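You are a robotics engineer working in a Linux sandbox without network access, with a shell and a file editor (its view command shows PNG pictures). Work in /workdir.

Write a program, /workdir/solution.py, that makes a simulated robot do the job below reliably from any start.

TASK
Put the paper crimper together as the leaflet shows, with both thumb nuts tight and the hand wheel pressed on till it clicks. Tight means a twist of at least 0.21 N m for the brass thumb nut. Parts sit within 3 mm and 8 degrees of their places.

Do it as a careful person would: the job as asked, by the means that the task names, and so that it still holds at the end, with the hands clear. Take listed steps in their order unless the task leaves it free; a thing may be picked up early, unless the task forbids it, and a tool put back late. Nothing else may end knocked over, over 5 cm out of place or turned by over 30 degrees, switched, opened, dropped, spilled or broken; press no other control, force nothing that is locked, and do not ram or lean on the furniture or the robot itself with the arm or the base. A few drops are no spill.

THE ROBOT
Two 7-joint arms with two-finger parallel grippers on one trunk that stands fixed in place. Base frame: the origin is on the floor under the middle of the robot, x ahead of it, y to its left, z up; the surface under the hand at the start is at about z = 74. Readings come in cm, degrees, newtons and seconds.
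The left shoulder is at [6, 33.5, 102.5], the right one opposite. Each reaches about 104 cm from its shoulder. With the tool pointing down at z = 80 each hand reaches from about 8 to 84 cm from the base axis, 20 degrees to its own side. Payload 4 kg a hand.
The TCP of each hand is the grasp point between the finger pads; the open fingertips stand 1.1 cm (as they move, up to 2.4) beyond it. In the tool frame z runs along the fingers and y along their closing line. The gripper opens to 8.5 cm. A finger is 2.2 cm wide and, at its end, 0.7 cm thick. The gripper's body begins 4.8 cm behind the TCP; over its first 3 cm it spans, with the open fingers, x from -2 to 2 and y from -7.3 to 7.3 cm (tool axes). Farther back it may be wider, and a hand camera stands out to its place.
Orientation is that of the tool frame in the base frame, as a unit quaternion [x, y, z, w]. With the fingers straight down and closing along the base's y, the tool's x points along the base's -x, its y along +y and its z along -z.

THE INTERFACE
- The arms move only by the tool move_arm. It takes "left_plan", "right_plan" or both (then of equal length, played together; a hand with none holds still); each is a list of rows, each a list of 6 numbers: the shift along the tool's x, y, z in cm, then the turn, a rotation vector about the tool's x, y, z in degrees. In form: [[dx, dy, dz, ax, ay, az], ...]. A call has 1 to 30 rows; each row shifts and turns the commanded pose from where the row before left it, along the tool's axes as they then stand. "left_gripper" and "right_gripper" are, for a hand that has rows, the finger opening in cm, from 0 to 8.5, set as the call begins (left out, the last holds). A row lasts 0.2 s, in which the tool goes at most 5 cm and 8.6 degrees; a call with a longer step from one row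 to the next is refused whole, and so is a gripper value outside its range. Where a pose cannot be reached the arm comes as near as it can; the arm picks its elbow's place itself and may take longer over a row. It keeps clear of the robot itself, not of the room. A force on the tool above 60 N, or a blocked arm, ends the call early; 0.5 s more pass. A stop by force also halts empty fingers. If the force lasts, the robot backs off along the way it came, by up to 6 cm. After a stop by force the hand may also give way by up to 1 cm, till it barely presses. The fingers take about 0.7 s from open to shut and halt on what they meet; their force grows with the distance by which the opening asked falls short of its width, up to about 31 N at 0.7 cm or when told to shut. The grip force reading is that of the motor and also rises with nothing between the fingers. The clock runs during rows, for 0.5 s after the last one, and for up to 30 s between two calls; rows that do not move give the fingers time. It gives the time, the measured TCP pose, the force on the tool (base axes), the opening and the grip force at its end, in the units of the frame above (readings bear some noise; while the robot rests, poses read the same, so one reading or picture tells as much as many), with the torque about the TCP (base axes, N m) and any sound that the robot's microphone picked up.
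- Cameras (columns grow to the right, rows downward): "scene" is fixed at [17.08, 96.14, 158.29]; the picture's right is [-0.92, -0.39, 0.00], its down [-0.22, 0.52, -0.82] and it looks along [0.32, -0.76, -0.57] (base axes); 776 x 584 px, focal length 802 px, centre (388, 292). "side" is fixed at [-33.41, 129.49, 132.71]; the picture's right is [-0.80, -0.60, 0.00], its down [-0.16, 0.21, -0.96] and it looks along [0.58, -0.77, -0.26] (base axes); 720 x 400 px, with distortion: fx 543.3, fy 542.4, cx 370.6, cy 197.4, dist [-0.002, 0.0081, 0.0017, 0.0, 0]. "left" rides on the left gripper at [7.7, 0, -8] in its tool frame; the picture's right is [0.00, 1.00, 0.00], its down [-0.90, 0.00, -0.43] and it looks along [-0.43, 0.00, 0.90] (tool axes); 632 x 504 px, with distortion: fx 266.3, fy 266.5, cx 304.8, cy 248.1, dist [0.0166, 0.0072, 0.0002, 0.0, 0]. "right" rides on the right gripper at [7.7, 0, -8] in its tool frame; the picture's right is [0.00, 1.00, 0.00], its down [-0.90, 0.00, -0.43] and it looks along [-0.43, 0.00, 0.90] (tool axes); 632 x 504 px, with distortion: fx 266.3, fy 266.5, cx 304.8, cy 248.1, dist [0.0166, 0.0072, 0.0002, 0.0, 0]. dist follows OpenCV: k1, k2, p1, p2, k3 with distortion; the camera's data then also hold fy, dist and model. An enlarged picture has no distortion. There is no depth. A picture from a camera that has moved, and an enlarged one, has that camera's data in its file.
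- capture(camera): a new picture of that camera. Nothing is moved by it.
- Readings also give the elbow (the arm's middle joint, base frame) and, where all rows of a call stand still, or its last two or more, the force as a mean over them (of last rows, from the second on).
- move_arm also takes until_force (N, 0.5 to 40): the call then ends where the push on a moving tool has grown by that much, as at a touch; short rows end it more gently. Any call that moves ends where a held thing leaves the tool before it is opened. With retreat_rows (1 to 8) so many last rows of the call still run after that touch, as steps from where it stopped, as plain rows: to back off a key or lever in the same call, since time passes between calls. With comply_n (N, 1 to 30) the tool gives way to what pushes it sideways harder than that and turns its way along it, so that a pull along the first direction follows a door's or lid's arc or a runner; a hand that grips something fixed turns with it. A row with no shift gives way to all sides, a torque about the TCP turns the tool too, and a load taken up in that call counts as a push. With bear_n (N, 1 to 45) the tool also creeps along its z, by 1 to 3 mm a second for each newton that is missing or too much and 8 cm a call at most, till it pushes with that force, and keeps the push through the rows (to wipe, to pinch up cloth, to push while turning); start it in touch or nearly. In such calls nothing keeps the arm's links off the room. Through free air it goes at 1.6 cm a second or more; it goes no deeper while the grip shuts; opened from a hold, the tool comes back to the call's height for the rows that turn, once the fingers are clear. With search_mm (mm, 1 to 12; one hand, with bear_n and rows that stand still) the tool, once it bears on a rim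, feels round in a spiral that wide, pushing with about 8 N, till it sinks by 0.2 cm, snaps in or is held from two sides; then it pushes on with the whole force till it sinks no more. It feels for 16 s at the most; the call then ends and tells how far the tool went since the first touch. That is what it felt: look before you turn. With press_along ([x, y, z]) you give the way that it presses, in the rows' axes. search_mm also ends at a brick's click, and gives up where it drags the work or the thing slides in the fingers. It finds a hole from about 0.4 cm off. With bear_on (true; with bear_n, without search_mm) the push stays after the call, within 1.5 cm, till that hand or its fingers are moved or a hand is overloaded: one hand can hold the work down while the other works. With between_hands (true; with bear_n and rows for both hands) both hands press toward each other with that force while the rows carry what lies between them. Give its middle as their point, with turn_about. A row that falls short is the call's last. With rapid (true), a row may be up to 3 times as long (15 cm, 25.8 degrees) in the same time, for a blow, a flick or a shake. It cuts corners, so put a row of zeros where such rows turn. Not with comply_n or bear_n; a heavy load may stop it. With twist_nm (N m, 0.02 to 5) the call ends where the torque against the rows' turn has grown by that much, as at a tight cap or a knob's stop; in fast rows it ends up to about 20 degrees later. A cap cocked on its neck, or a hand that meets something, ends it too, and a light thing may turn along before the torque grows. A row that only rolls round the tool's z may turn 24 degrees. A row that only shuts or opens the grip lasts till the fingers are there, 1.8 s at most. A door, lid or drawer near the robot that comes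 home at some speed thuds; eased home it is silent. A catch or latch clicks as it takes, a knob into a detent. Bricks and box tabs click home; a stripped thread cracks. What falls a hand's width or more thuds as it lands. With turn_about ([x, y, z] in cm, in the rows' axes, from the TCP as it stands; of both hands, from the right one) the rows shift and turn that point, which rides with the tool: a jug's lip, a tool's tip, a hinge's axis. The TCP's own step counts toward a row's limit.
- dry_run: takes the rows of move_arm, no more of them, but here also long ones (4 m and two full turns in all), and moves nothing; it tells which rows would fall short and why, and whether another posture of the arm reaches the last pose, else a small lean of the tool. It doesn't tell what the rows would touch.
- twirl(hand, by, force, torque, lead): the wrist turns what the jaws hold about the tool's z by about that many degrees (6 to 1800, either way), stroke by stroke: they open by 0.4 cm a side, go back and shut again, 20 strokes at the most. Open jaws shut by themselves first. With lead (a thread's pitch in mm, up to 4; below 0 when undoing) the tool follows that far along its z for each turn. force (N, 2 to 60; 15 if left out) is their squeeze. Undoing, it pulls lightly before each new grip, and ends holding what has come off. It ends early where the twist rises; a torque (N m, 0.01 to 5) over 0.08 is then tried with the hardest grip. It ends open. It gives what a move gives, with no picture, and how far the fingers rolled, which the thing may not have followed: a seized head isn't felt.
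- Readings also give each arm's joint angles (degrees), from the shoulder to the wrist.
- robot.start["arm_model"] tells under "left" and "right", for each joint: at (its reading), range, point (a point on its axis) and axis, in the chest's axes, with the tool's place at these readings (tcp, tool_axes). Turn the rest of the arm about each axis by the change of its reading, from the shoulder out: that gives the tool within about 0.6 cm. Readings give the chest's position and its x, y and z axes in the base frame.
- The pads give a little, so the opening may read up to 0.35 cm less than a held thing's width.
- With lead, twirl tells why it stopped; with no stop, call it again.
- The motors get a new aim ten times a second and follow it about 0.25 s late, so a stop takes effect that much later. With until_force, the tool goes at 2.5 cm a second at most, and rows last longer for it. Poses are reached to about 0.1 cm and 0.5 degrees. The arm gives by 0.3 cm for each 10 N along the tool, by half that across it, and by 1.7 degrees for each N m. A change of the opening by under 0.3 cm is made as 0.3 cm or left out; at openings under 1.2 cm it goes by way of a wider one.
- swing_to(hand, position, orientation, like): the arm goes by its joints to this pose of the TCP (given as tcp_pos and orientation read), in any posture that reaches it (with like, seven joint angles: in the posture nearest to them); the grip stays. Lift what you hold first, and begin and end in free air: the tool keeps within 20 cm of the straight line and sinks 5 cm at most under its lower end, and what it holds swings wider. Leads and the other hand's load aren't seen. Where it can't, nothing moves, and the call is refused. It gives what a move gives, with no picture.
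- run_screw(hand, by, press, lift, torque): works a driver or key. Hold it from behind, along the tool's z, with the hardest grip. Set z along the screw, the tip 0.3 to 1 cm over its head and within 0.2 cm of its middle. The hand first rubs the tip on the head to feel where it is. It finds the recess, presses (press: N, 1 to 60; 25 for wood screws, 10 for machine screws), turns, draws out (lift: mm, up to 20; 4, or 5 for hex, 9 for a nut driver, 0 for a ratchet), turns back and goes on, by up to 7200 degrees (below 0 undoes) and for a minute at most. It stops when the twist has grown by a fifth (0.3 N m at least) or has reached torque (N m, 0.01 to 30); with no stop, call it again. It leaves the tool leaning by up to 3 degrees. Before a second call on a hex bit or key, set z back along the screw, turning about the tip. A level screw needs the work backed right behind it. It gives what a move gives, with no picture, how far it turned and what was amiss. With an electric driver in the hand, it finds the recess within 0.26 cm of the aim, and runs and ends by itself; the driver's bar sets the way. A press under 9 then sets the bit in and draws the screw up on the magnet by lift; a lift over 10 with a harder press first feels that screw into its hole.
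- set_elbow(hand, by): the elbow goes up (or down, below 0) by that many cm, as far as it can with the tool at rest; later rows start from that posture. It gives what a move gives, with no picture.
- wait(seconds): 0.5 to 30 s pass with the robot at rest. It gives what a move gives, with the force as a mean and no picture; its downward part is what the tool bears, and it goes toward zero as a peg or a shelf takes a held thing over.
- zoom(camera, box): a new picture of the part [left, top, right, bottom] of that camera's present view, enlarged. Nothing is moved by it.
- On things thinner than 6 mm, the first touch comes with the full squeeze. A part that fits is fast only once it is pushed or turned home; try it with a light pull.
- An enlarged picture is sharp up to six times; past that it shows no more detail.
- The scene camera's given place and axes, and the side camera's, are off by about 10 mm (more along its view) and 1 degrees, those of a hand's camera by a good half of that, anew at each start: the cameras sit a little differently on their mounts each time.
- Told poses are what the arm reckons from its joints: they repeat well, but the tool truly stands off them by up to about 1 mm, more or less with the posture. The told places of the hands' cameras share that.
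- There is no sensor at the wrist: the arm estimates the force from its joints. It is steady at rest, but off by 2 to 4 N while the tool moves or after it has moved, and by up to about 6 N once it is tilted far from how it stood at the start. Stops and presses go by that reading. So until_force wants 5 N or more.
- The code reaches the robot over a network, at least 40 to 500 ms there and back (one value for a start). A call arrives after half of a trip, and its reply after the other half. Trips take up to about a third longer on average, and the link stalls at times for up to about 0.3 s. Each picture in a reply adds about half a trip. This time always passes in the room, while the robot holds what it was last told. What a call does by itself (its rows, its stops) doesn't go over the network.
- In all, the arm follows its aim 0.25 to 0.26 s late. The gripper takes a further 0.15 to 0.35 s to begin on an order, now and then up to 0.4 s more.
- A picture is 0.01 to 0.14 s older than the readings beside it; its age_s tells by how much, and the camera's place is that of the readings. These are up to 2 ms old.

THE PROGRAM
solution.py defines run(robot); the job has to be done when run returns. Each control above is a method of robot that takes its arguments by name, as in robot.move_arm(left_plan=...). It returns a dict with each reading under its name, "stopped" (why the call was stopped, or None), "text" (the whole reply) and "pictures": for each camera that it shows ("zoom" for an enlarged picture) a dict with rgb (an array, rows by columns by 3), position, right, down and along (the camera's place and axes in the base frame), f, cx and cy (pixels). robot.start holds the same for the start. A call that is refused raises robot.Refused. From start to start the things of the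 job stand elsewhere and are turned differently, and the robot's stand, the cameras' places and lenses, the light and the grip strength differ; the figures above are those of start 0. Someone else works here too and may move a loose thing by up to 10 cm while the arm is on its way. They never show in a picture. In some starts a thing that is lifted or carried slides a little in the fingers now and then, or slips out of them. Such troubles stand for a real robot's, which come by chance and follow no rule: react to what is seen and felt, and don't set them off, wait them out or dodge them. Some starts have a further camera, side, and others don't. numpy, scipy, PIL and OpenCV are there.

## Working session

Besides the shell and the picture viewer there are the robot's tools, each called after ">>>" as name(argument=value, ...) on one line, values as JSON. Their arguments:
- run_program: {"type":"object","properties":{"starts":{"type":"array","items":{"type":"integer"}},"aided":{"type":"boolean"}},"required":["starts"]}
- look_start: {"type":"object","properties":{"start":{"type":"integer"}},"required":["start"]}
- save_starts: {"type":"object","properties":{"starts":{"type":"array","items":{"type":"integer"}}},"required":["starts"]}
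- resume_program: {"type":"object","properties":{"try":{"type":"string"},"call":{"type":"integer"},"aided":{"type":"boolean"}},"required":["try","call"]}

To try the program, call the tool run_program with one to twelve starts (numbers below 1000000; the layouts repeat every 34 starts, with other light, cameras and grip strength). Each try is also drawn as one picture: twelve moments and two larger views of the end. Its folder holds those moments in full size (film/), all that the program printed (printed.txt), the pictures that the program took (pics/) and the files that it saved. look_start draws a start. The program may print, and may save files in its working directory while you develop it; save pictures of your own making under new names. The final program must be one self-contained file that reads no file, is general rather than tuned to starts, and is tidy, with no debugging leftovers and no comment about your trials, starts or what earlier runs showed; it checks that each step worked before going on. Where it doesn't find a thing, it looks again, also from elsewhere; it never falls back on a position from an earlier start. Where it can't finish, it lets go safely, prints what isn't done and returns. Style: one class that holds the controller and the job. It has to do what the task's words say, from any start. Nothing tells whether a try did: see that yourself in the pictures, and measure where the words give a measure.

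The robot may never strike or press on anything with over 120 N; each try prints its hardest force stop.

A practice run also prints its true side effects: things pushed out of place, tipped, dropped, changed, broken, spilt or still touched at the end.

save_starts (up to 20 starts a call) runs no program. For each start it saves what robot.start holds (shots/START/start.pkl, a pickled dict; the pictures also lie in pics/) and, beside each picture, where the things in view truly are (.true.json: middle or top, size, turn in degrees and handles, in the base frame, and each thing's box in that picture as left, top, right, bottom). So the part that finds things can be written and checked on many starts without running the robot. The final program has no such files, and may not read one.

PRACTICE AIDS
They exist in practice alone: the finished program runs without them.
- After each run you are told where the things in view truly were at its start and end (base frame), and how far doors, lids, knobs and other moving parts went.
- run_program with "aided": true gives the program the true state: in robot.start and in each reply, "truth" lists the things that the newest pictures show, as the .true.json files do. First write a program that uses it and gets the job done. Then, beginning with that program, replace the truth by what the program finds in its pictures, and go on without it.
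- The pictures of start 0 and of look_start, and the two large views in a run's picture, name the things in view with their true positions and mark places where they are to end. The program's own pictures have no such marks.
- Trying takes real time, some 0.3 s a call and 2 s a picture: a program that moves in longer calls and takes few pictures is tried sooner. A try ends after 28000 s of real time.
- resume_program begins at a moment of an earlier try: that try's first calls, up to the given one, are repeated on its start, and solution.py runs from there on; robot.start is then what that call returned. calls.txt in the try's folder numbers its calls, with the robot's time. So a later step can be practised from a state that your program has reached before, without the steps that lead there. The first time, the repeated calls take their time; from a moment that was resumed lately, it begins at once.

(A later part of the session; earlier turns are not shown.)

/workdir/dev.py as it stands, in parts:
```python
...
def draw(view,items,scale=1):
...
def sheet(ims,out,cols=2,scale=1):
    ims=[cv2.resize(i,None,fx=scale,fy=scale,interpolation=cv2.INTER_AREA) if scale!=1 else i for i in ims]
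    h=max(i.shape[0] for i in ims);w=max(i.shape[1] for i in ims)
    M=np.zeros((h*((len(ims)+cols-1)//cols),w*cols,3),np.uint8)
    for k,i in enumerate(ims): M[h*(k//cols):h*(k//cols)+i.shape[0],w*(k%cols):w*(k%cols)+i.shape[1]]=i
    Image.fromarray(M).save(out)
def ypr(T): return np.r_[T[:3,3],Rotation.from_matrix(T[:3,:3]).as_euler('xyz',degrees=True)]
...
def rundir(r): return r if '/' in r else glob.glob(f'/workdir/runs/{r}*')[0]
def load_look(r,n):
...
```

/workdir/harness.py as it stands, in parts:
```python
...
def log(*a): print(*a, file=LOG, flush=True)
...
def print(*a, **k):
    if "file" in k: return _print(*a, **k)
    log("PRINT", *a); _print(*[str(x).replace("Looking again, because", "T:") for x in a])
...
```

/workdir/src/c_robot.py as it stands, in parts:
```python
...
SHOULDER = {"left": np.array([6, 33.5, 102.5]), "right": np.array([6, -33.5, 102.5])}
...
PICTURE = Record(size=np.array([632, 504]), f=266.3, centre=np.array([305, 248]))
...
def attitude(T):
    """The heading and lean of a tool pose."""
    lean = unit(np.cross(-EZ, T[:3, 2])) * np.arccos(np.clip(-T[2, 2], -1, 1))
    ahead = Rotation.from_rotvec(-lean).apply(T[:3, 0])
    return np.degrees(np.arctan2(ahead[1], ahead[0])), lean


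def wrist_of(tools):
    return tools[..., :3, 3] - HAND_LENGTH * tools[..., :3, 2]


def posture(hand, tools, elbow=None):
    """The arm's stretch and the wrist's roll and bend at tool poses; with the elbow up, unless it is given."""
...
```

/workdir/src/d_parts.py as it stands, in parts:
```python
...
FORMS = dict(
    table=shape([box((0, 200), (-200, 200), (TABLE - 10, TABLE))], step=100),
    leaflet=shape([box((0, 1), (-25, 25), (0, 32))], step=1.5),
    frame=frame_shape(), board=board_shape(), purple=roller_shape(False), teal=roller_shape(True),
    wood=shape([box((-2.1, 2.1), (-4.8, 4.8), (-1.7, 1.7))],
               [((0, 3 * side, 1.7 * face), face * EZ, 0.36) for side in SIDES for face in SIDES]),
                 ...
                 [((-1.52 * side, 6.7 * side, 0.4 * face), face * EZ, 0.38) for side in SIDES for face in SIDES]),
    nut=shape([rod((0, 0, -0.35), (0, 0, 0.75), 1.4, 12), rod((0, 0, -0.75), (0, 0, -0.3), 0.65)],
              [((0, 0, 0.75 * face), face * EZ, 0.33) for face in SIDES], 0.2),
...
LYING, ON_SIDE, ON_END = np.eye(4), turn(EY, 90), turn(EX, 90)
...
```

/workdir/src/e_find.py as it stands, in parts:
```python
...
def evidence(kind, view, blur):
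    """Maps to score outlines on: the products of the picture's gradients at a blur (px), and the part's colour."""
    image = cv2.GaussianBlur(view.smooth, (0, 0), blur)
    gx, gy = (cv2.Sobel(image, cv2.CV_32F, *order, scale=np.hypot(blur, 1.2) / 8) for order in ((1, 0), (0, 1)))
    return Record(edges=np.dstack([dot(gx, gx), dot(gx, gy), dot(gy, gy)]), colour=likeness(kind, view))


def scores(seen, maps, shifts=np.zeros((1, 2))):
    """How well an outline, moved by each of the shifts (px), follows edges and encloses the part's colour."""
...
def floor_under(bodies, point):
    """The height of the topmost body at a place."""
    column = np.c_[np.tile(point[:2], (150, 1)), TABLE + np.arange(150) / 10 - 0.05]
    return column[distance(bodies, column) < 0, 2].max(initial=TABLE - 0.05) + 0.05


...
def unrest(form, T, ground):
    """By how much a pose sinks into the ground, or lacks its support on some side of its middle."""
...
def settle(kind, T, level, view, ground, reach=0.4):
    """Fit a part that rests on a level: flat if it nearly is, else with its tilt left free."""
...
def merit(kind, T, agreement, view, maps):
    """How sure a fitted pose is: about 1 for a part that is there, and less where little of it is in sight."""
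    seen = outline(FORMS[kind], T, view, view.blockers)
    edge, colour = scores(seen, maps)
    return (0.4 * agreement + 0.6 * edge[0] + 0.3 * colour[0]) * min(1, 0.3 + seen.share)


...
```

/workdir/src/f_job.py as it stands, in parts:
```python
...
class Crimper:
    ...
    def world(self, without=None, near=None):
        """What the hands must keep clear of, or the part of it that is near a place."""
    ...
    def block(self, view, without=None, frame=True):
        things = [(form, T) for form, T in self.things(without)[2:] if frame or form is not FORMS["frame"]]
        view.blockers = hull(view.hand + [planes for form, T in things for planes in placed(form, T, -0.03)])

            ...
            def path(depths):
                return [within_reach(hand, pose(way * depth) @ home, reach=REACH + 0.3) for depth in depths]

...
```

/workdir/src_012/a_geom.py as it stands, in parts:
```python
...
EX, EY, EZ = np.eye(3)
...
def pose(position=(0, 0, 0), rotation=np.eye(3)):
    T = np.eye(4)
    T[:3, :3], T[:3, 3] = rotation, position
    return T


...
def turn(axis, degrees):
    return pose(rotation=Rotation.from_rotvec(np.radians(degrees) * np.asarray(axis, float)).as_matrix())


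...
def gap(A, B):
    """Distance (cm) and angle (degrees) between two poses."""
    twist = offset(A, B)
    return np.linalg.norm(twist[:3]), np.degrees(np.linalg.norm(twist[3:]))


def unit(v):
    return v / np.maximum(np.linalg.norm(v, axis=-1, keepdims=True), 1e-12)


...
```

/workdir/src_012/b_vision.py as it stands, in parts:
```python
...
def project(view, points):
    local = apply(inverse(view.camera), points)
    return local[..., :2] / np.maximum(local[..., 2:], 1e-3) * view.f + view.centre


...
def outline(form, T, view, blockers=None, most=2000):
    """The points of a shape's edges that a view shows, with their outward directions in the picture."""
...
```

```bash
cd /workdir; cat > t16.py <<'E'
from dev import *
rows=[]
for d in sys.argv[1:]:
  for f in sorted(glob.glob(rundir(d)+'/look_*.pkl')):
    snap,st,hand,a,k=pickle.load(open(f,'rb'))
    T=pose(st[hand+'_tcp_pos'],Rotation.from_quat(st[hand+'_orientation']).as_matrix())
    j=st[hand+'_joint angles']; e=np.array(st[hand+'_elbow'])
    line=wrist_of(T)-SHOULDER[hand]; al=unit(line); up=unit(EZ-al*al[2]); v=e-SHOULDER[hand]; v=v-al*(v@al)
    sw=np.degrees(np.arctan2(np.cross(up,v)@al,up@v))
    print(d,f[-8:-4],hand[0],'j',np.round(j).astype(int),'nom %.0f/%.0f/%.0f'%posture(hand,T),'real %.0f/%.0f'%posture(hand,T,e)[1:],'swivel %.0f'%sw,'ez %.0f'%e[2],'head %.0f lean %.0f'%(attitude(T)[0],np.degrees(np.linalg.norm(attitude(T)[1]))))
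E
python3 t16.py 017_start13 | awk 'NR<=24 || NR%4==0' ; python3 t16.py 017_start14 | tail -22
```

```text
017_start13 0003 r j [ 25  41 -22  36  15 101 -38] nom 70/-32/100 real -39/101 swivel 19 ez 134 head -0 lean 4
017_start13 0005 r j [ 27  51 -16  37  13  91 -89] nom 70/-84/91 real -90/92 swivel 15 ez 129 head -52 lean 2
017_start13 0007 r j [ 18  34 -29  87  34  53 -30] nom 54/-15/48 real -31/54 swivel 18 ez 137 head 30 lean 17
017_start13 0009 r j [ 12  56 -46  36  37  95  71] nom 70/84/91 real 70/96 swivel 42 ez 126 head 109 lean 2
017_start13 0011 r j [ -1  46 -35  36  25 102 -19] nom 70/-10/100 real -20/102 swivel 30 ez 132 head -0 lean 2
017_start13 0014 l j [ 30  40  -8  36   6  97 -34] nom 70/33/97 real 35/97 swivel -8 ez 135 head 0 lean 6
017_start13 0016 l j [ 21  52 -19  37  15  89  78] nom 70/-84/89 real -77/90 swivel -18 ez 129 head -111 lean 4
017_start13 0018 l j [ 39  33   2  84  13  50 -15] nom 55/17/50 real 17/50 swivel 0 ez 138 head -30 lean 17
017_start13 0020 l j [ 38  50  13  37 -10  89 -79] nom 70/83/90 real 80/89 swivel 9 ez 129 head 48 lean 4
017_start13 0022 l j [ 13  43   6  36  -4 100 -10] nom 70/12/100 real 11/100 swivel 3 ez 133 head -0 lean 2
017_start13 0025 r j [-10  47 -36  89  32  54 -23] nom 52/2/48 real -25/54 swivel 27 ez 131 head 13 lean 0
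017_start13 0035 r j [  2  87 -98  90  88  97 176] nom 52/-130/44 real 175/99 swivel 95 ez 105 head -92 lean 0
017_start13 0039 r j [   4   87 -106   88   88  106  175] nom 53/-130/50 real 175/107 swivel 102 ez 105 head -92 lean 0
017_start13 0043 r j [  1  48 -67  86  62  71 -48] nom 54/-14/48 real -48/72 swivel 48 ez 131 head 30 lean 17
017_start13 0044 r j [  1  48 -67  86  62  71 -48] nom 54/-14/48 real -48/72 swivel 48 ez 131 head 30 lean 17
017_start13 0046 r j [  1  48 -67  86  62  71 -48] nom 54/-14/48 real -48/72 swivel 48 ez 131 head 30 lean 17
017_start13 0047 r j [  1  48 -67  86  62  71 -48] nom 54/-14/48 real -48/72 swivel 48 ez 131 head 30 lean 17
017_start13 0049 r j [ 10  52 -63  58  45  91 -59] nom 64/-34/81 real -60/92 swivel 51 ez 129 head 0 lean 0
017_start13 0052 l j [30 42 -7 57  5 82 -4] nom 65/1/82 real 5/82 swivel -6 ez 134 head -32 lean 0
017_start13 0055 r j [ -6  52 -68  34  52 109 -27] nom 70/-10/101 real -28/109 swivel 60 ez 129 head -0 lean 1
017_start13 0058 l j [ 13  43   3  36  -2 100 -11] nom 70/12/100 real 12/100 swivel 0 ez 133 head 0 lean 2
017_start13 0060 l j [ 32  45 -14  86  13  50  42] nom 54/-51/49 real -40/50 swivel -11 ez 132 head -92 lean 0
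017_start13 0066 l j [ 27  57 -14  60  13  64  50] nom 64/-57/64 real -49/65 swivel -13 ez 126 head -90 lean 0
017_start13 0069 l j [ 27  59 -14  60  13  62  49] nom 64/-57/62 real -48/63 swivel -13 ez 124 head -90 lean 0
017_start13 0085 r j [  12   75  -50   35   42   77 -127] nom 70/-112/73 real -128/78 swivel 49 ez 114 head -90 lean 8
017_start13 0103 r j [  0  51 -70  87  66  74 -50] nom 54/-15/48 real -50/75 swivel 52 ez 130 head 30 lean 17
017_start13 0114 l j [ 13  43   3  36  -2 100 -10] nom 70/12/100 real 12/100 swivel 1 ez 133 head -0 lean 1
017_start13 0130 l j [ 23  58 -10  50   1  68  62] nom 67/-66/69 real -61/68 swivel -10 ez 125 head -90 lean 8
017_start13 0144 l j [ 14  52 -11  61   2  65  69] nom 64/-74/65 real -67/65 swivel -10 ez 128 head -90 lean 8
017_start13 0164 l j [ 43  61  16  39  -9  75 -35] nom 70/41/75 real 36/74 swivel 12 ez 123 head 0 lean 8
017_start13 0179 r j [ 12  75 -83  41  75  97  37] nom 69/61/80 real 37/98 swivel 79 ez 114 head 90 lean 0
017_start13 0196 l j [21 52 -6 52  5 76 64] nom 67/-66/76 real -63/76 swivel -7 ez 128 head -90 lean 0
017_start13 0212 r j [  2  65 -72  91  64  74   6] nom 52/53/47 real 5/75 swivel 62 ez 121 head 90 lean 0
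017_start13 0229 l j [ 15  65  32  43 -36  82  98] nom 69/-86/78 real -97/81 swivel 27 ez 120 head -90 lean 8
017_start13 0246 r j [ -9  72 -60  44  56  84  12] nom 68/32/73 real 11/85 swivel 58 ez 116 head 40 lean 0
017_start13 0262 r j [  4  45 -59  86  57  66 -45] nom 54/-15/48 real -45/67 swivel 41 ez 133 head 30 lean 17
017_start13 0272 r j [-26  62 -63  79  56  72  10] nom 57/47/54 real 9/73 swivel 54 ez 122 head 51 lean 0
017_start13 0288 r j [  21   55   -3   49    2   76 -114] nom 67/-113/77 real -115/76 swivel 4 ez 127 head -90 lean 0
017_start13 0304 r j [ 23  52 -36  82  36  64  22] nom 56/43/57 real 21/65 swivel 29 ez 129 head 90 lean 7
017_start13 0319 l j [ 63  49  41  88 -36  57   2] nom 54/27/50 real -0/56 swivel 30 ez 130 head -14 lean 0
017_start13 0335 l j [ 21  53 -13  55  11  73 118] nom 66/-123/73 real -116/74 swivel -13 ez 128 head -150 lean 0
017_start13 0352 r j [176 -54 102  90  71  78 -52] nom 54/-15/48 real -52/79 swivel 58 ez 128 head 30 lean 17
017_start13 0365 r j [171 -76  97  64  73  90  36] nom 63/71/65 real 36/91 swivel 77 ez 114 head 90 lean 0
017_start14 0076 l j [   8   74  -30   27    8   74 -107] nom 72/100/76 real 108/75 swivel -31 ez 114 head 90 lean 22
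017_start14 0079 l j [   8   76  -30   27    7   74 -106] nom 72/99/75 real 107/74 swivel -31 ez 113 head 90 lean 23
017_start14 0082 l j [   6   73  -32   26    9   77 -106] nom 72/99/79 real 107/78 swivel -33 ez 115 head 90 lean 23
017_start14 0084 l j [-11  70 -46  40  40  64  75] nom 69/-92/60 real -74/65 swivel -44 ez 117 head -91 lean 17
017_start14 0091 l j [ 11  68 -47  34  36  83  55] nom 70/-69/80 real -54/84 swivel -45 ez 119 head -90 lean 8
017_start14 0094 l j [ 10  72 -45  40  37  74  54] nom 69/-70/71 real -53/75 swivel -44 ez 116 head -90 lean 8
017_start14 0097 l j [ 10  68 -45  38  36  79  55] nom 69/-70/75 real -54/79 swivel -44 ez 118 head -90 lean 8
017_start14 0099 l j [ -5  60 -30  55  27  71 -21] nom 65/7/68 real 22/72 swivel -27 ez 124 head 0 lean 0
017_start14 0106 l j [ 11  62 -30  39  26  83 -29] nom 69/20/81 real 30/84 swivel -29 ez 123 head -0 lean 0
017_start14 0110 l j [ 10  65 -28  44  26  76 -30] nom 68/20/74 real 31/76 swivel -27 ez 121 head 0 lean 0
017_start14 0113 l j [ 11  63 -28  39  25  82 -29] nom 69/20/80 real 30/82 swivel -27 ez 122 head 0 lean 0
017_start14 0115 l j [-13  69 -53  50  34  77  84] nom 66/-108/73 real -83/78 swivel -50 ez 118 head -107 lean 15
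017_start14 0127 r j [ 18  46 -38  70  43  64 -30] nom 60/-12/56 real -31/65 swivel 29 ez 132 head 31 lean 17
017_start14 0128 r j [ 18  46 -38  70  43  64 -30] nom 60/-12/56 real -31/65 swivel 29 ez 132 head 31 lean 17
017_start14 0131 l j [ 25  54 -27  36  22  87 -40] nom 70/32/87 real 41/88 swivel -25 ez 127 head -0 lean 5
017_start14 0134 r j [ 15  56 -38  35  31  94 -10] nom 70/1/92 real -11/95 swivel 35 ez 126 head 26 lean 1
017_start14 0136 r j [  2  47 -37  36  28  97 -23] nom 70/-13/94 real -24/97 swivel 32 ez 132 head 0 lean 6
017_start14 0139 l j [  0  45 -24  35  18  97 -13] nom 70/7/96 real 14/97 swivel -21 ez 132 head -0 lean 5
017_start14 0141 l j [-25  50 -27  83   3  54 -14] nom 55/-5/56 real 15/54 swivel -22 ez 130 head 18 lean 19
017_start14 0148 l j [ 25  70 -49  24  50  88 138] nom 72/-147/84 real -137/89 swivel -49 ez 118 head -180 lean 8
017_start14 0155 l j [ 24  70 -47  27  49  85 134] nom 72/-144/81 real -133/86 swivel -47 ez 118 head -177 lean 8
017_start14 0157 l j [ 23  69 -47  28  49  85 135] nom 72/-146/81 real -134/86 swivel -47 ez 118 head -178 lean 8
```

```bash
cd /workdir; sed -n 14,30p runs/017_start13/log.txt | cut -c1-250; grep -E "^(  )?#(33[5-9]|34[0-9]|35[0-2]) |PRINT" runs/017_start13/log.txt | cut -c1-330 | tail -22; for d in runs/017_start* runs/012*; do echo -n "$d $(grep -c 'out of reach' $d/log.txt);  "; done; cat runs/017_start*/log.txt | grep -o "out of reach.*" | sed 's/[0-9.]* cm and [0-9.]* deg//; s/row [0-9]*//g' | sort | uniq -c
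```

```text
survey ('left', (5, 22), 0) {}
frame [64.5  -1.48 74.89 -0.03 -0.   -0.19] [array([-0.05, -0.04, -1.04, -0.38, -0.58,  0.09]), array([-0.9 , -0.06,  0.03, -0.48, -0.06,  0.38])]
#22 CHOOSE front wooden block right c0.2 w4.2 pick 52/2/42 l0 put 62/59/59 l0 tcp [ 0.   -0.   -1.04] cam [0. 1.] 0.4s
  #23 t79.1  lplan=12 p[35.92, 43.98, 101.94] F[-1.5, 0.7, 3.5] M[-0.11, -0.26, 0.2] w8.5 g0.0  
  #24 t82.5  rplan=14 rgripper=5.1 p[56.15, -22.84, 82.18] F[-0.6, -0.4, 0.6] M[-0.12, 0.04, 0.14] w5.11 g0.0  
#25 look_again wood True [ 56.22 -22.9   76.69  -0.17   0.18 -76.74] moved [ 0.04 -0.07  0.1  -0.14  0.09  0.01]
  #26 t84.8  rplan=1 p[56.27, -22.93, 80.76] F[-0.7, -0.3, -0.6] M[-0.11, -0.07, -0.06] w5.11 g0.1  
  #27 t86.8  rplan=5 until_force=10 p[56.15, -22.91, 77.77] F[-1.0, 0.3, 0.1] M[-0.33, -0.09, 0.1] w5.11 g0.0  
  #28 t88.5  rplan=3 rgripper=0.0 p[56.22, -22.93, 77.79] F[-0.5, 0.3, 0.1] M[-0.23, -0.14, 0.04] w4.21 g38.8  
  #29 t89.9  rplan=4 p[56.25, -22.89, 80.57] F[0.5, -0.4, -2.2] M[-0.01, -0.09, 0.0] w4.21 g39.2  
  #30 t93.6  rplan=15 p[58.98, -1.49, 85.29] F[-1.3, 0.3, -1.6] M[-0.3, -0.17, -0.01] w4.21 g37.8  
  #31 t94.8  rplan=3 rgripper=5.4 p[59.02, -1.44, 81.3] F[0.0, -0.5, 0.0] M[0.08, 0.05, -0.06] w5.38 g0.1  
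  #32 t96.7  rplan=1 rgripper=0.0 p[59.02, -1.44, 81.32] F[0.3, -0.3, 0.1] M[0.01, 0.11, -0.06] w4.21 g39.1  
PRINT Looking again, because dev drop wood 15/17 at [-5.  0.  6.]
  #33 t104.0  rplan=30 p[46.54, -1.42, 83.52] F[-0.7, 0.9, -0.8] M[-0.28, -0.1, 0.14] w4.21 g38.7  
  #34 t105.2  rplan=3 p[46.55, -1.37, 78.96] F[-6.6, -4.9, 25.2] M[-0.14, 0.21, 0.24] w4.21 g38.6  
#35 held wood score 0.45 moved [ 0.13 -0.04  0.98  0.04 13.65  0.2 ]
PRINT Looking again, because dev drop nut 15/17 at [ 2. -7. 15.]
#335 inspect left thumb nut short 0.64 sure 1.22 frame [-0.    0.01  0.02  0.02  0.    0.01]
  #336 t785.8  lplan=3 lgripper=4.1 p[62.9, 5.16, 88.13] F[-1.1, -0.2, 1.5] M[0.11, -0.35, -0.11] w4.13 g0.0  
  #337 t787.2  lplan=4 p[62.86, 5.17, 92.53] F[-1.4, 0.7, 0.2] M[-0.1, -0.13, 0.03] w4.13 g0.1  
#338 inspect left thumb nut short 0.68 sure 1.21 frame [-0.01  0.03 -0.01  0.01  0.    0.01]
#338 CHOOSE hand wheel right c0.2 w4.4 pick 64/89/62 l0 put 63/70/64 l0 tcp [-0.   -0.4   1.31] cam [0. 1.] 0.7s
  #339 t793.4  lplan=22 p[36.01, 44.03, 102.1] F[-1.1, -0.4, 1.7] M[0.05, -0.3, 0.1] w4.13 g0.1  
  #340 t798.2  rplan=17 rgripper=5.3 p[69.89, -32.77, 82.89] F[-0.7, -0.3, -0.7] M[-0.13, 0.09, 0.07] w5.3 g0.0  
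#341 look_again wheel True [ 70.06 -32.31  77.2    0.3   -0.    -0.2 ] moved [ 0.11  0.07  0.13  0.79 -0.    0.01]
  #342 t799.7  rplan=1 p[70.1, -32.67, 81.48] F[-0.4, 0.2, -0.3] M[0.12, -0.01, 0.13] w5.3 g0.0  
  #343 t801.7  rplan=5 until_force=10 p[70.04, -32.74, 78.48] F[-1.1, 1.3, -0.4] M[-0.21, -0.13, -0.02] w5.3 g0.1  
  #344 t803.4  rplan=3 rgripper=0.0 p[70.06, -32.72, 78.53] F[-1.1, 0.7, -0.6] M[-0.23, -0.16, 0.06] w4.33 g39.1  
  #345 t804.8  rplan=4 p[70.01, -32.65, 81.34] F[-1.2, -0.4, -0.6] M[0.06, -0.22, 0.0] w4.33 g38.7  
  #346 t805.6  rplan=1 p[70.04, -32.73, 83.2] F[-0.1, 0.3, -1.1] M[-0.08, 0.14, -0.05] w4.33 g38.8  
  #347 t806.8  rplan=3 rgripper=5.6 p[69.99, -32.65, 88.69] F[-0.5, 1.1, -0.9] M[-0.33, -0.06, -0.03] w5.62 g0.0  
  #348 t808.1  rplan=1 rgripper=0.0 p[69.99, -32.64, 88.64] F[-0.8, 0.8, -0.9] M[-0.28, -0.1, -0.02] w0.0 g30.4  
PRINT Looking again, because dev drop wheel 1/16 at [  6. -31.  14.]
  #349 t809.5  rplan=4 p[69.95, -32.63, 93.21] F[-0.3, 0.9, -1.4] M[-0.29, -0.12, -0.12] w0.0 g30.3  
  #350 t812.6  rplan=11 rgripper=8.5 p[54.98, -4.01, 93.6] F[0.1, 0.0, -0.7] M[0.04, -0.12, -0.03] w8.5 g0.0  
#352 inspect hand wheel short 1.82 sure 0.30 frame [-0.01  0.07  0.    0.01  0.03 -0.02]
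PRINT llow(hand, goal, opening)
PRINT calls 381 clock 868.5 done 12
runs/017_start10 0;  runs/017_start11 0;  runs/017_start12 0;  runs/017_start13 2;  runs/017_start14 4;  runs/017_start15 0;  runs/017_start4 0;  runs/017_start5 0;  runs/017_start6 0;  runs/017_start7 0;  runs/017_start8 0;  runs/017_start9 0;  runs/012_start0 0;  runs/012_start1 0;  runs/012_start2 0;  runs/012_start3 0;        1 out of reach, approached as far as the arm can': ' (: joint 1 at its end (1 is at the shoulder); short by rees)'}
      5 out of reach, approached as far as the arm can': ' (: joint 6, 7 at its end (1 is at the shoulder); short by rees)'}
```

```bash
cd /workdir; grep -E "nut|PRINT" runs/017_start5/log.txt | grep -v "^  #" | cut -c1-200 | head -40; echo; grep -hE "look_again nut" runs/017_start*/log.txt | cut -c1-90 | wc -l;  grep -E "look_again nut" runs/017_start*/log.txt runs/012*/log.txt | cut -c6-105
```

```text
PRINT Looking again, because dev drop wood 10/20 at [ 4. -2. 16.]
survey ('right', array([ 3.61, -2.19]), 0, 32) {'purple': 1, 'teal': 1, 'bridge': 1, 'wheel': 1, 'bearing': 3, 'nut': 2}
survey ('left', array([ 3.61, -2.19]), 1, 32) {'purple': 1, 'teal': 1, 'wheel': 1, 'bearing': 3, 'nut': 2}
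PRINT Looking again, because dev drop bearing 25/33 at [-0. 11. 17.]
survey ('left', array([-1.  ,  9.16]), 0, 32) {'teal': 1, 'wheel': 1, 'bearing': 2, 'nut': 2}
survey ('right', array([-1.  ,  9.16]), 1, 32) {'teal': 1, 'wheel': 1, 'bearing': 2, 'nut': 2}
PRINT Looking again, because dev drop bearing 5/20 at [-3. 10. 17.]
survey ('right', array([-2.91, 10.24]), 0, 32) {'teal': 1, 'wheel': 1, 'bearing': 2, 'nut': 2}
survey ('left', array([-2.91, 10.24]), 1, 32) {'teal': 1, 'wheel': 1, 'bearing': 2, 'nut': 2}
PRINT Looking again, because the bearing has left the fingers
survey ('left', array([-2.56, 27.68]), 0, 32) {'wheel': 1, 'nut': 2}
survey ('right', array([-2.56, 27.68]), 1, 32) {'wheel': 1, 'nut': 2}
#290 CHOOSE left thumb nut right c0.3 w2.7 pick 61/56/56 l0 put 64/-3/70 l0 tcp [-0.    0.    2.15] cam [0.87 0.5 ] 1.2s
#293 look_again nut True [ 66.49 -33.02  75.77  -0.32  -0.11 -63.55] moved [ 0.01  0.13  0.13 -0.12  0.18  0.4 ]
#299 held nut score 0.92 moved [ 0.01  0.09 -0.02  0.02  0.02 -0.01]
#302 held nut score 0.89 moved [ 0.04 -0.02  0.02 -0.01  0.02 -0.  ]
#304 inspect left thumb nut short 0.72 sure 1.19 frame [ 0.03 -0.01  0.04  0.02  0.04 -0.04]
#309 inspect left thumb nut short 0.66 sure 1.22 frame [ 0.05 -0.05  0.06  0.01  0.02 -0.17]
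#312 inspect left thumb nut short 0.66 sure 1.20 frame [ 0.05 -0.06  0.05  0.01  0.02 -0.2 ]
#312 CHOOSE right thumb nut right c0.2 w2.7 pick 42/-1/29 l0 put 60/10/64 l0 tcp [-0.   -0.5   2.15] cam [0.87 0.5 ] 0.2s
#314 look_again nut True [  48.37  -35.9    74.9    -0.27   -0.12 -101.19] moved [ 0.07  0.08  0.14 -0.11  0.28 -7.01]
PRINT Looking again, because dev drop nut 19/21 at [ 1. -7. 15.]
#325 inspect right thumb nut short 0.63 sure 0.31 frame [-0.01 -0.04  0.03  0.01 -0.03 -0.04]
  found [('nut', [2.4, -12.1, 0.8, -0.1, -0.1, -73.0], False)]
#333 CHOOSE right thumb nut right c0.9 w2.7 pick 59/-57/52 l0 put 62/10/66 l0 tcp [-0.   -0.8   2.15] cam [0.87 0.5 ] 0.2s
#335 look_again nut True [ 61.97 -18.76  75.53   0.    -0.41 -73.13] moved [ 0.07 -0.03 -0.1  -0.22 -0.22 -0.08]
PRINT Looking again, because the nut has left the fingers
#344 inspect right thumb nut short 0.54 sure 0.30 frame [-0.01 -0.04  0.04  0.01 -0.03 -0.  ]
  found [('nut', [2.2, -12.3, 0.8, -0.2, 0.0, -102.4], False)]
#346 CHOOSE right thumb nut right c0.7 w2.7 pick 58/-56/52 l0 put 62/10/66 l0 tcp [-0.    0.8   2.15] cam [0.87 0.5 ] 0.3s
#348 look_again nut True [  61.83  -19.02   75.53    0.12   -0.21 -103.22] moved [ 0.11 -0.05 -0.09 -0.29 -0.27 -0.74]
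#354 held nut score 0.77 moved [-0.12  0.1   0.35 -0.01  3.37  0.01]
#357 held nut score 0.82 moved [-0.01  0.    0.14 -0.02  4.27  0.01]
#359 inspect right thumb nut short -0.22 sure 1.14 frame [ 0.03  0.01  0.02 -0.04 -0.01 -0.04]
#362 inspect right thumb nut short -0.13 sure 0.79 frame [ 0.08  0.06  0.08 -0.11  0.19 -0.15]
#365 inspect right thumb nut short -0.28 sure 1.10 frame [ 0.06  0.08  0.03 -0.11  0.15 -0.16]
PRINT calls 395 clock 928.1 done 12

40
017_start10/log.txt:#277 look_again nut True [ 56.58 -27.39  75.76   0.04   0.26 -70.16] moved [0.04
017_start10/log.txt:#299 look_again nut True [ 52.95   7.93  74.83   0.28  -0.1  -64.72] moved [-0.0
017_start10/log.txt:#320 look_again nut True [ 46.56   3.54  74.83   0.04   0.21 -81.48] moved [ 0. 
017_start11/log.txt:#247 look_again nut True [ 55.74 -26.64  75.76  -0.23   0.   -67.43] moved [ 0. 
017_start11/log.txt:#271 look_again nut True [ 59.05 -18.23  75.8   -0.13  -0.23 -68.26] moved [ 0.1
017_start11/log.txt:#292 look_again nut True [ 55.85 -26.97  76.37  91.93  -0.13   5.23] moved [-0.0
017_start11/log.txt:#315 look_again nut True [ 42.04   3.36  74.82  -0.2   -0.07 -65.73] moved [-0. 
017_start12/log.txt:#202 look_again nut True [ 49.49 -30.27  75.78  -0.12  -0.12 -91.42] moved [ 0.0
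017_start12/log.txt:#222 look_again nut True [ 60.67 -38.75  75.02   2.38  15.09 -76.21] moved [-0. 
017_start13/log.txt:#246 look_again nut True [ 72.45 -24.48  75.77  -0.11  -0.32 -79.39] moved [ 0.0
017_start13/log.txt:#272 look_again nut True [ 61.54 -29.92  75.77  -0.17  -0.54 -75.59] moved [ 0.0
017_start13/log.txt:#293 look_again nut True [  68.14  -13.4    76.39   90.48   -0.93 -145.09] moved
017_start13/log.txt:#304 look_again nut True [46.61 -1.13 75.46 90.39 -0.59  0.04] moved [ 0.    0.0
017_start13/log.txt:#306 look_again nut True [46.62 -1.22 75.48 90.01 -1.81  0.18] moved [ 0.01 -0.0
017_start13/log.txt:#316 look_again nut True [46.51 -1.37 74.76 -0.12  0.06 46.27] moved [ -0.09   0
017_start13/log.txt:#319 look_again nut True [46.48 -1.5  74.84 -0.06  0.07 46.25] moved [-0.02 -0.1
017_start15/log.txt:#335 look_again nut True [ 50.8  -20.4   75.78  -0.23  -0.08 -67.68] moved [ 0.0
017_start15/log.txt:#358 look_again nut True [ 56.28 -29.02  74.89  -0.96   1.24 -65.69] moved [ 0.0
017_start15/log.txt:#383 look_again nut True [ 55.19  -4.04  76.43  89.73  -1.66 -91.94] moved [-0.0
017_start15/log.txt:#394 look_again nut True [ 41.24   8.42  74.8    0.01   0.01 -86.58] moved [ -0.
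017_start15/log.txt:#397 look_again nut True [ 41.32   8.4   74.85  -0.05   0.18 -86.24] moved [ 0.0
017_start4/log.txt:#312 look_again nut True [ 64.63 -27.43  75.68   0.08  -0.14 -89.72] moved [-0.03
017_start4/log.txt:#332 look_again nut True [ 64.4  -27.51  75.68   0.09  -0.13 -89.93] moved [-0.05
017_start4/log.txt:#352 look_again nut True [ 69.56 -28.43  75.65   0.05  -0.07 -61.53] moved [-0.14
017_start4/log.txt:#362 look_again nut True [  51.88    3.52   74.8     0.15   -0.03 -135.23] moved 
017_start4/log.txt:#365 look_again nut True [  51.89    3.46   74.89    0.08   -0.1  -134.81] moved 
017_start5/log.txt:#293 look_again nut True [ 66.49 -33.02  75.77  -0.32  -0.11 -63.55] moved [ 0.01
017_start5/log.txt:#314 look_again nut True [  48.37  -35.9    74.9    -0.27   -0.12 -101.19] moved 
017_start5/log.txt:#335 look_again nut True [ 61.97 -18.76  75.53   0.    -0.41 -73.13] moved [ 0.07
017_start5/log.txt:#348 look_again nut True [  61.83  -19.02   75.53    0.12   -0.21 -103.22] moved 
017_start6/log.txt:#305 look_again nut True [ 53.16 -16.89  74.86   0.07   0.1  -81.2 ] moved [ 0.04
017_start6/log.txt:#325 look_again nut True [ 59.99 -18.8   75.79   0.05   0.59 -78.94] moved [ 0.02
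017_start7/log.txt:#175 look_again nut True [ 73.9  -30.75  75.77  -0.25   0.05 -78.2 ] moved [ 0.  
017_start7/log.txt:#195 look_again nut True [ 73.94 -30.93  75.73  -0.21   0.06 -78.63] moved [-0.  
017_start7/log.txt:#217 look_again nut True [ 66.9  -20.4   75.74  -0.03   0.27 -64.79] moved [-0.05
017_start7/log.txt:#233 look_again nut True [ 66.94 -20.42  75.76  -0.1    0.29 -65.45] moved [0.05 
017_start9/log.txt:#286 look_again nut True [ 58.05  17.85  74.89  -0.06   0.01 -91.72] moved [-0.15
017_start9/log.txt:#313 look_again nut True [ 64.25  12.87  76.99  -0.44   0.2  -79.47] moved [-0.08
017_start9/log.txt:#335 look_again nut True [ 61.38 -25.53  75.76  -0.23  -0.19 -69.  ] moved [-0.07
017_start9/log.txt:#356 look_again nut True [ 69.9  -10.42  75.53   0.31  -0.44 -90.83] moved [ 0.02
012_start0/log.txt:#197 look_again nut True [ 66.12 -27.95  75.75  -0.1   -0.09 -83.02] moved [ 0.07
012_start0/log.txt:#226 look_again nut True [ 63.32   6.3   75.79  -0.25  -0.55 -76.58] moved [ 0.05
012_start0/log.txt:#236 look_again nut True [  46.54   -6.78   74.92    0.61   -0.01 -179.39] moved 
012_start0/log.txt:#239 look_again nut True [  46.6    -6.76   74.91    0.4     0.01 -179.57] moved 
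012_start0/log.txt:#247 look_again nut True [ 46.12  -7.68  74.84  -0.03  -0.1  -88.78] moved [-0.05
012_start1/log.txt:#265 look_again nut True [ 72.07 -20.14  75.74   0.03   0.27 -67.11] moved [-0.09
012_start1/log.txt:#292 look_again nut True [ 77.59 -42.46  75.77  -0.01   0.35 -76.62] moved [ 0.02
012_start2/log.txt:#182 look_again nut True [ 50.76  -5.19  75.69   0.     0.05 -93.35] moved [  0.1
012_start2/log.txt:#211 look_again nut True [ 48.16   1.05  74.86  -0.08  -0.31 -75.67] moved [ 0.1 
012_start2/log.txt:#221 look_again nut True [41.56  8.86 74.82 -0.35  0.11  0.1 ] moved [ 0.02  0.08
012_start2/log.txt:#223 look_again nut True [41.58  8.85 74.88 -0.13  0.24  0.08] moved [ 0.01 -0.01
```

View /workdir/start0/pics/000_scene.png

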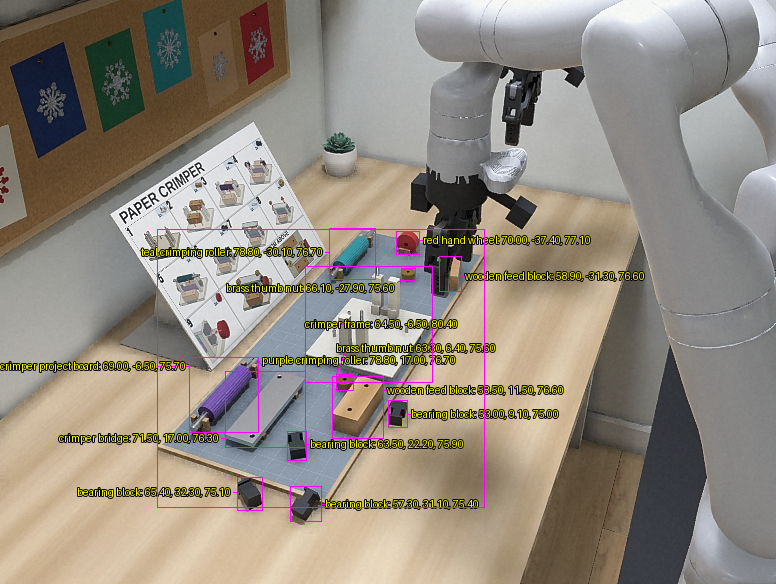

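```bash
cd /workdir; export OMP_NUM_THREADS=1 OPENBLAS_NUM_THREADS=1; cat > t17.py <<'E'
from dev import *
ims=[]
for r,n in [('017_start5',335),('017_start5',348),('017_start9',356),('017_start5',293),('017_start12',202),('017_start15',335)]:
    job,hand,view=load_look(r,n); part=job.args[2]; form=FORMS['nut']; ground=job.world(part,part.T[:3,3]); lev=floor_under(ground.bodies,part.T[:3,3])
    maps=evidence('nut',view,max(0.5,0.025*view.f/13)); row=[]
    for name,rest in (('up',LYING),('flip',turn(EX,180))):
        res=[]
        for yaw in (0,10,20):
            T,a=settle('nut',pose(part.T[:3,3])@turn(EZ,yaw)@rest,lev,view,ground); res.append((merit('nut',T,a,view,maps),a,T))
        m,a,T=max(res,key=lambda x:x[0]); e,c=scores(outline(form,T,view,view.blockers),maps)
        print(r,n,name,'merit %.2f agree %.2f edge %.2f col %.2f unrest %.2f'%(m,a,e[0],c[0],unrest(form,T,ground)),ypr(T))
        p=project(view,T[:3,3]).astype(int); row.append(draw(view,[(form,T,view.blockers)])[max(p[1]-100,0):p[1]+100,max(p[0]-100,0):p[0]+100])
    ims+= [view.rgb.astype(np.uint8)[max(p[1]-100,0):p[1]+100,max(p[0]-100,0):p[0]+100]]+row
sheet(ims,'v/a.png',6)
E
python3 t17.py
```

```text
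017_start5 335 up merit 1.11 agree 0.91 edge 0.75 col 0.99 unrest 0.00 [ 62.001 -18.794  75.603  -0.079  -0.03   16.806]
017_start5 335 flip merit 1.06 agree 0.94 edge 0.76 col 0.74 unrest 0.00 [  61.886  -18.662   75.699 -179.915    0.033   16.781]
017_start5 348 up merit 1.12 agree 0.90 edge 0.76 col 0.99 unrest 0.00 [ 61.859 -19.048  75.605  -0.074  -0.03   16.49 ]
017_start5 348 flip merit 1.05 agree 0.92 edge 0.77 col 0.75 unrest 0.00 [  61.741  -18.918   75.701 -179.909    0.037   16.619]
017_start9 356 up merit 1.07 agree 0.86 edge 0.71 col 0.99 unrest 0.00 [ 69.919 -10.462  75.607  -0.077  -0.002  29.008]
017_start9 356 flip merit 1.01 agree 0.87 edge 0.76 col 0.70 unrest 0.00 [  69.826  -10.296   75.688 -179.94     0.027   -0.795]
017_start5 293 up merit 1.23 agree 1.00 edge 0.89 col 0.99 unrest 0.00 [ 66.476 -33.049  75.706  -0.05    0.034  -3.368]
017_start5 293 flip merit 0.72 agree 0.51 edge 0.49 col 0.77 unrest 0.00 [  66.389  -33.195   75.665 -179.987   -0.022   27.191]
017_start12 202 up merit 1.21 agree 1.00 edge 0.86 col 0.99 unrest 0.00 [ 49.45  -30.285  75.703  -0.029   0.043  -1.361]
017_start12 202 flip merit 0.73 agree 0.57 edge 0.45 col 0.77 unrest 0.00 [  49.299  -30.384   75.66  -179.984   -0.039   -1.085]
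017_start15 335 up merit 1.19 agree 0.99 edge 0.84 col 0.97 unrest 0.00 [ 50.777 -20.434  75.694  -0.023   0.028  22.681]
017_start15 335 flip merit 0.66 agree 0.45 edge 0.43 col 0.74 unrest 0.00 [  50.665  -20.572   75.659 -179.965   -0.02    -5.646]
```

View /workdir/v/a.png

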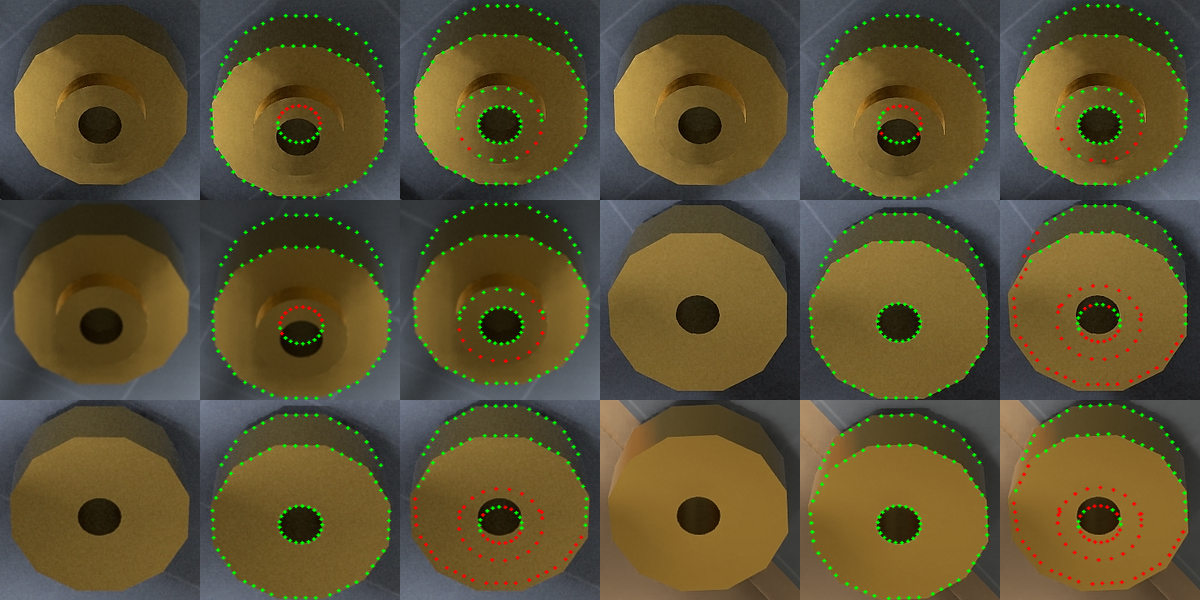

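```bash
cd /workdir; export OMP_NUM_THREADS=1 OPENBLAS_NUM_THREADS=1; sed -i 's/rod((0, 0, -0.75), (0, 0, -0.3), 0.65)/rod((0, 0, -0.75), (0, 0, -0.3), 0.69)/' src/d_parts.py; cat > t17.py <<'E'
from dev import *
import re
def both(job,view,part):
    form=FORMS['nut']; ground=job.world(part,part.T[:3,3]); lev=floor_under(ground.bodies,part.T[:3,3])
    maps=evidence('nut',view,max(0.5,0.025*view.f/np.linalg.norm(view.camera[:3,3]-part.T[:3,3]))); out=[]
    for rest in (LYING,turn(EX,180)):
        res=[]
        for yaw in (0,10,20):
            T,a=settle('nut',pose(part.T[:3,3])@turn(EZ,yaw)@rest,lev,view,ground); res.append((merit('nut',T,a,view,maps),a,T))
        out.append(max(res,key=lambda x:x[0])[:2])
    return out
for d in sorted(glob.glob('runs/017_start*')+glob.glob('runs/012*')):
    for m in re.finditer(r'#(\d+) look_again nut True \[(.*?)\]',open(d+'/log.txt').read()):
        v=[float(x) for x in m[2].split()]
        if abs(v[3])+abs(v[4])>5: continue
        job,hand,view=load_look(d,int(m[1])); (u,ua),(f,fa)=both(job,view,job.args[2])
        s=f'{d[5:]} {m[1]} near {u:.2f} {f-u:+.2f}'
        # the survey before it
        ov=[int(os.path.basename(x)[3:7]) for x in glob.glob(d+'/ov_*_survey.jpg')]; P=job.args[2]
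        for n in sorted([n for n in ov if n<int(m[1])])[-2:]:
            j2,h2,v2=load_look(d,n); px=project(v2,P.T[:3,3])
            if (px>20).all() and (px<PICTURE.size-20).all():
                j2.parts=[p for p in j2.parts if gap(p.T,P.T)[0]>1]; j2.block(v2); (u,ua),(f,fa)=both(j2,v2,Record(T=P.T))
                if u>0.7: s+=f' | far {u:.2f} {f-u:+.2f}'
        print(s,flush=True)
E
python3 t17.py
```

```text
012_start0 197 near 1.22 -0.56 | far 1.07 -0.21
012_start0 226 near 1.20 -0.54 | far 1.06 -0.24
012_start0 236 near 1.10 -0.49
012_start0 239 near 1.10 -0.51
012_start0 247 near 1.13 -0.53 | far 1.17 -0.34
012_start1 265 near 1.19 -0.52 | far 1.22 -0.28
012_start1 292 near 1.16 -0.56 | far 1.13 -0.27
012_start2 182 near 1.19 -0.52 | far 1.19 -0.25
012_start2 211 near 1.16 -0.52 | far 1.19 -0.27 | far 1.12 -0.32
012_start2 221 near 1.11 -0.42
012_start2 223 near 1.14 -0.50
017_start10 277 near 1.19 -0.51 | far 1.20 -0.28
017_start10 299 near 1.12 -0.41 | far 1.20 -0.32
017_start10 320 near 1.12 -0.49 | far 1.22 -0.23 | far 1.04 -0.22
017_start11 247 near 1.21 -0.53 | far 1.21 -0.29
017_start11 271 near 1.22 -0.56 | far 1.15 -0.29 | far 1.21 -0.26
017_start11 315 near 1.14 -0.49 | far 1.16 -0.19 | far 1.19 -0.36
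017_start12 202 near 1.21 -0.49 | far 1.19 -0.26
017_start13 246 near 1.21 -0.54 | far 1.27 -0.26
017_start13 272 near 1.21 -0.53 | far 1.21 -0.29
017_start13 316 near 1.19 -0.47
017_start13 319 near 1.06 -0.46
017_start15 335 near 1.19 -0.55 | far 1.19 -0.27
017_start15 358 near 1.19 -0.53 | far 1.22 -0.28
017_start15 394 near 1.06 -0.45
017_start15 397 near 1.16 -0.51
017_start4 312 near 1.22 -0.48 | far 1.21 -0.28
017_start4 332 near 1.22 -0.48 | far 1.21 -0.28 | far 1.27 -0.25
017_start4 352 near 1.23 -0.45 | far 1.18 -0.22 | far 1.27 -0.25
017_start4 362 near 1.16 -0.50
017_start4 365 near 1.11 -0.49
017_start5 293 near 1.23 -0.52 | far 1.27 -0.22
017_start5 314 near 1.18 -0.47 | far 1.19 -0.27
017_start5 335 near 1.11 -0.04 | far 1.25 -0.14 | far 1.05 -0.11
017_start5 348 near 1.12 -0.02 | far 1.05 -0.11 | far 1.28 -0.12
017_start6 305 near 1.18 -0.52 | far 1.21 -0.28
017_start6 325 near 1.18 -0.50 | far 1.19 -0.27
017_start7 175 near 1.19 -0.50 | far 1.20 -0.32
017_start7 195 near 1.20 -0.51 | far 1.19 -0.31 | far 1.27 -0.25
017_start7 217 near 1.21 -0.53 | far 1.20 -0.27 | far 1.22 -0.32
017_start7 233 near 1.21 -0.52 | far 1.22 -0.32 | far 1.27 -0.25
017_start9 286 near 1.13 -0.53 | far 1.18 -0.26
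017_start9 313 near 0.89 -0.32 | far 1.12 -0.25
017_start9 335 near 1.17 -0.50 | far 1.15 -0.25
017_start9 356 near 1.06 -0.00 | far 1.21 -0.13 | far 1.07 -0.15
```

```bash
cd /workdir; for d in runs/008* runs/009* runs/01*; do grep -B1 "has left the fingers" $d/log.txt | grep "^  #" | sed "s|^|${d#runs/} |" | sed 's/F\[.*\] M\[[^]]*\]//' | cut -c1-230; done; grep -c CHOOSE runs/012*/log.txt runs/017*/log.txt | tr '\n' ' '
```

```text
012_start0   #75 t199.2  lplan=10 p[64.22, 6.0, 92.31]  w0.0 g24.5 stopped in row 8 (left hand): the held thing left the tool; the commanded pose is now the measured one {'heard': 'thud'}
012_start0   #243 t748.3  rplan=4 p[46.65, -6.78, 79.9]  w2.07 g1.9  
012_start1   #135 t330.2  rplan=11 p[80.8, -24.92, 91.23]  w0.0 g25.2 stopped in row 5 (right hand): the held thing left the tool; the commanded pose is now the measured one 
012_start1   #171 t419.2  lplan=15 p[69.1, 0.86, 92.02]  w0.0 g15.5 stopped in row 15 (left hand): the held thing left the tool; the commanded pose is now the measured one 
012_start1   #209 t509.7  lplan=30 p[68.96, 23.88, 82.15]  w0.0 g22.6 stopped in row 8 (left hand): the held thing left the tool; the commanded pose is now the measured one 
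012_start3   #31 t89.4  lplan=28 p[50.96, 27.21, 91.32]  w0.87 g1.9 stopped in row 5 (left hand): the held thing left the tool; the commanded pose is now the measured one 
012_start3   #197 t363.5  lplan=9 until_force=7 p[41.39, 8.64, 81.49]  w0.0 g22.6 stopped in row 2 (left hand): the held thing left the tool; the commanded pose is now the measured one 
017_start11   #298 t719.5  rplan=30 p[42.59, 6.5, 80.55]  w0.0 g20.7 stopped in row 30 (right hand): the held thing left the tool; the commanded pose is now the measured one 
017_start12   #83 t211.8  lplan=20 p[55.69, 24.4, 92.34]  w2.41 g1.5 stopped in row 8 (left hand): the held thing left the tool; the commanded pose is now the measured one {'heard': 'thud'}
017_start15   #206 t542.5  lplan=22 p[51.31, 12.94, 92.0]  w0.0 g24.8 stopped in row 15 (left hand): the held thing left the tool; the commanded pose is now the measured one {'heard': 'thud'}
017_start5   #234 t589.8  lplan=30 p[56.44, 20.08, 81.87]  w0.0 g26.7 stopped in row 13 (left hand): the held thing left the tool; the commanded pose is now the measured one 
017_start5   #340 t812.0  rplan=17 p[62.58, -19.35, 87.96]  w0.0 g35.9 stopped in row 5 (right hand): the held thing left the tool; the commanded pose is now the measured one 
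runs/012_start0/log.txt:16 runs/012_start1/log.txt:17 runs/012_start2/log.txt:13 runs/012_start3/log.txt:16 runs/017_start10/log.txt:17 runs/017_start11/log.txt:17 runs/017_start12/log.txt:15 runs/017_start13/log.txt:19 runs/017_start14/log.txt:7 runs/017_start15/log.txt:22 runs/017_start4/log.txt:19 runs/017_start5/log.txt:20 runs/017_start6/log.txt:18 runs/017_start7/log.txt:14 runs/017_start8/log.txt:4 runs/017_start9/log.txt:21 grep: runs/008_start0/log.txt: No such file or directory
grep: runs/008_start1/log.txt: No such file or directory
grep: runs/008_start12/log.txt: No such file or directory
grep: runs/008_start14/log.txt: No such file or directory
grep: runs/008_start15/log.txt: No such file or directory
grep: runs/008_start17/log.txt: No such file or directory
grep: runs/008_start18/log.txt: No such file or directory
grep: runs/008_start2/log.txt: No such file or directory
grep: runs/008_start3/log.txt: No such file or directory
grep: runs/008_start4/log.txt: No such file or directory
grep: runs/008_start5/log.txt: No such file or directory
grep: runs/008_start8/log.txt: No such file or directory
grep: runs/010_start0/log.txt: No such file or directory
grep: runs/013_start2/log.txt: No such file or directory
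grep: runs/014_start2/log.txt: No such file or directory
grep: runs/015_start2/log.txt: No such file or directory
grep: runs/016_start2/log.txt: No such file or directory
```

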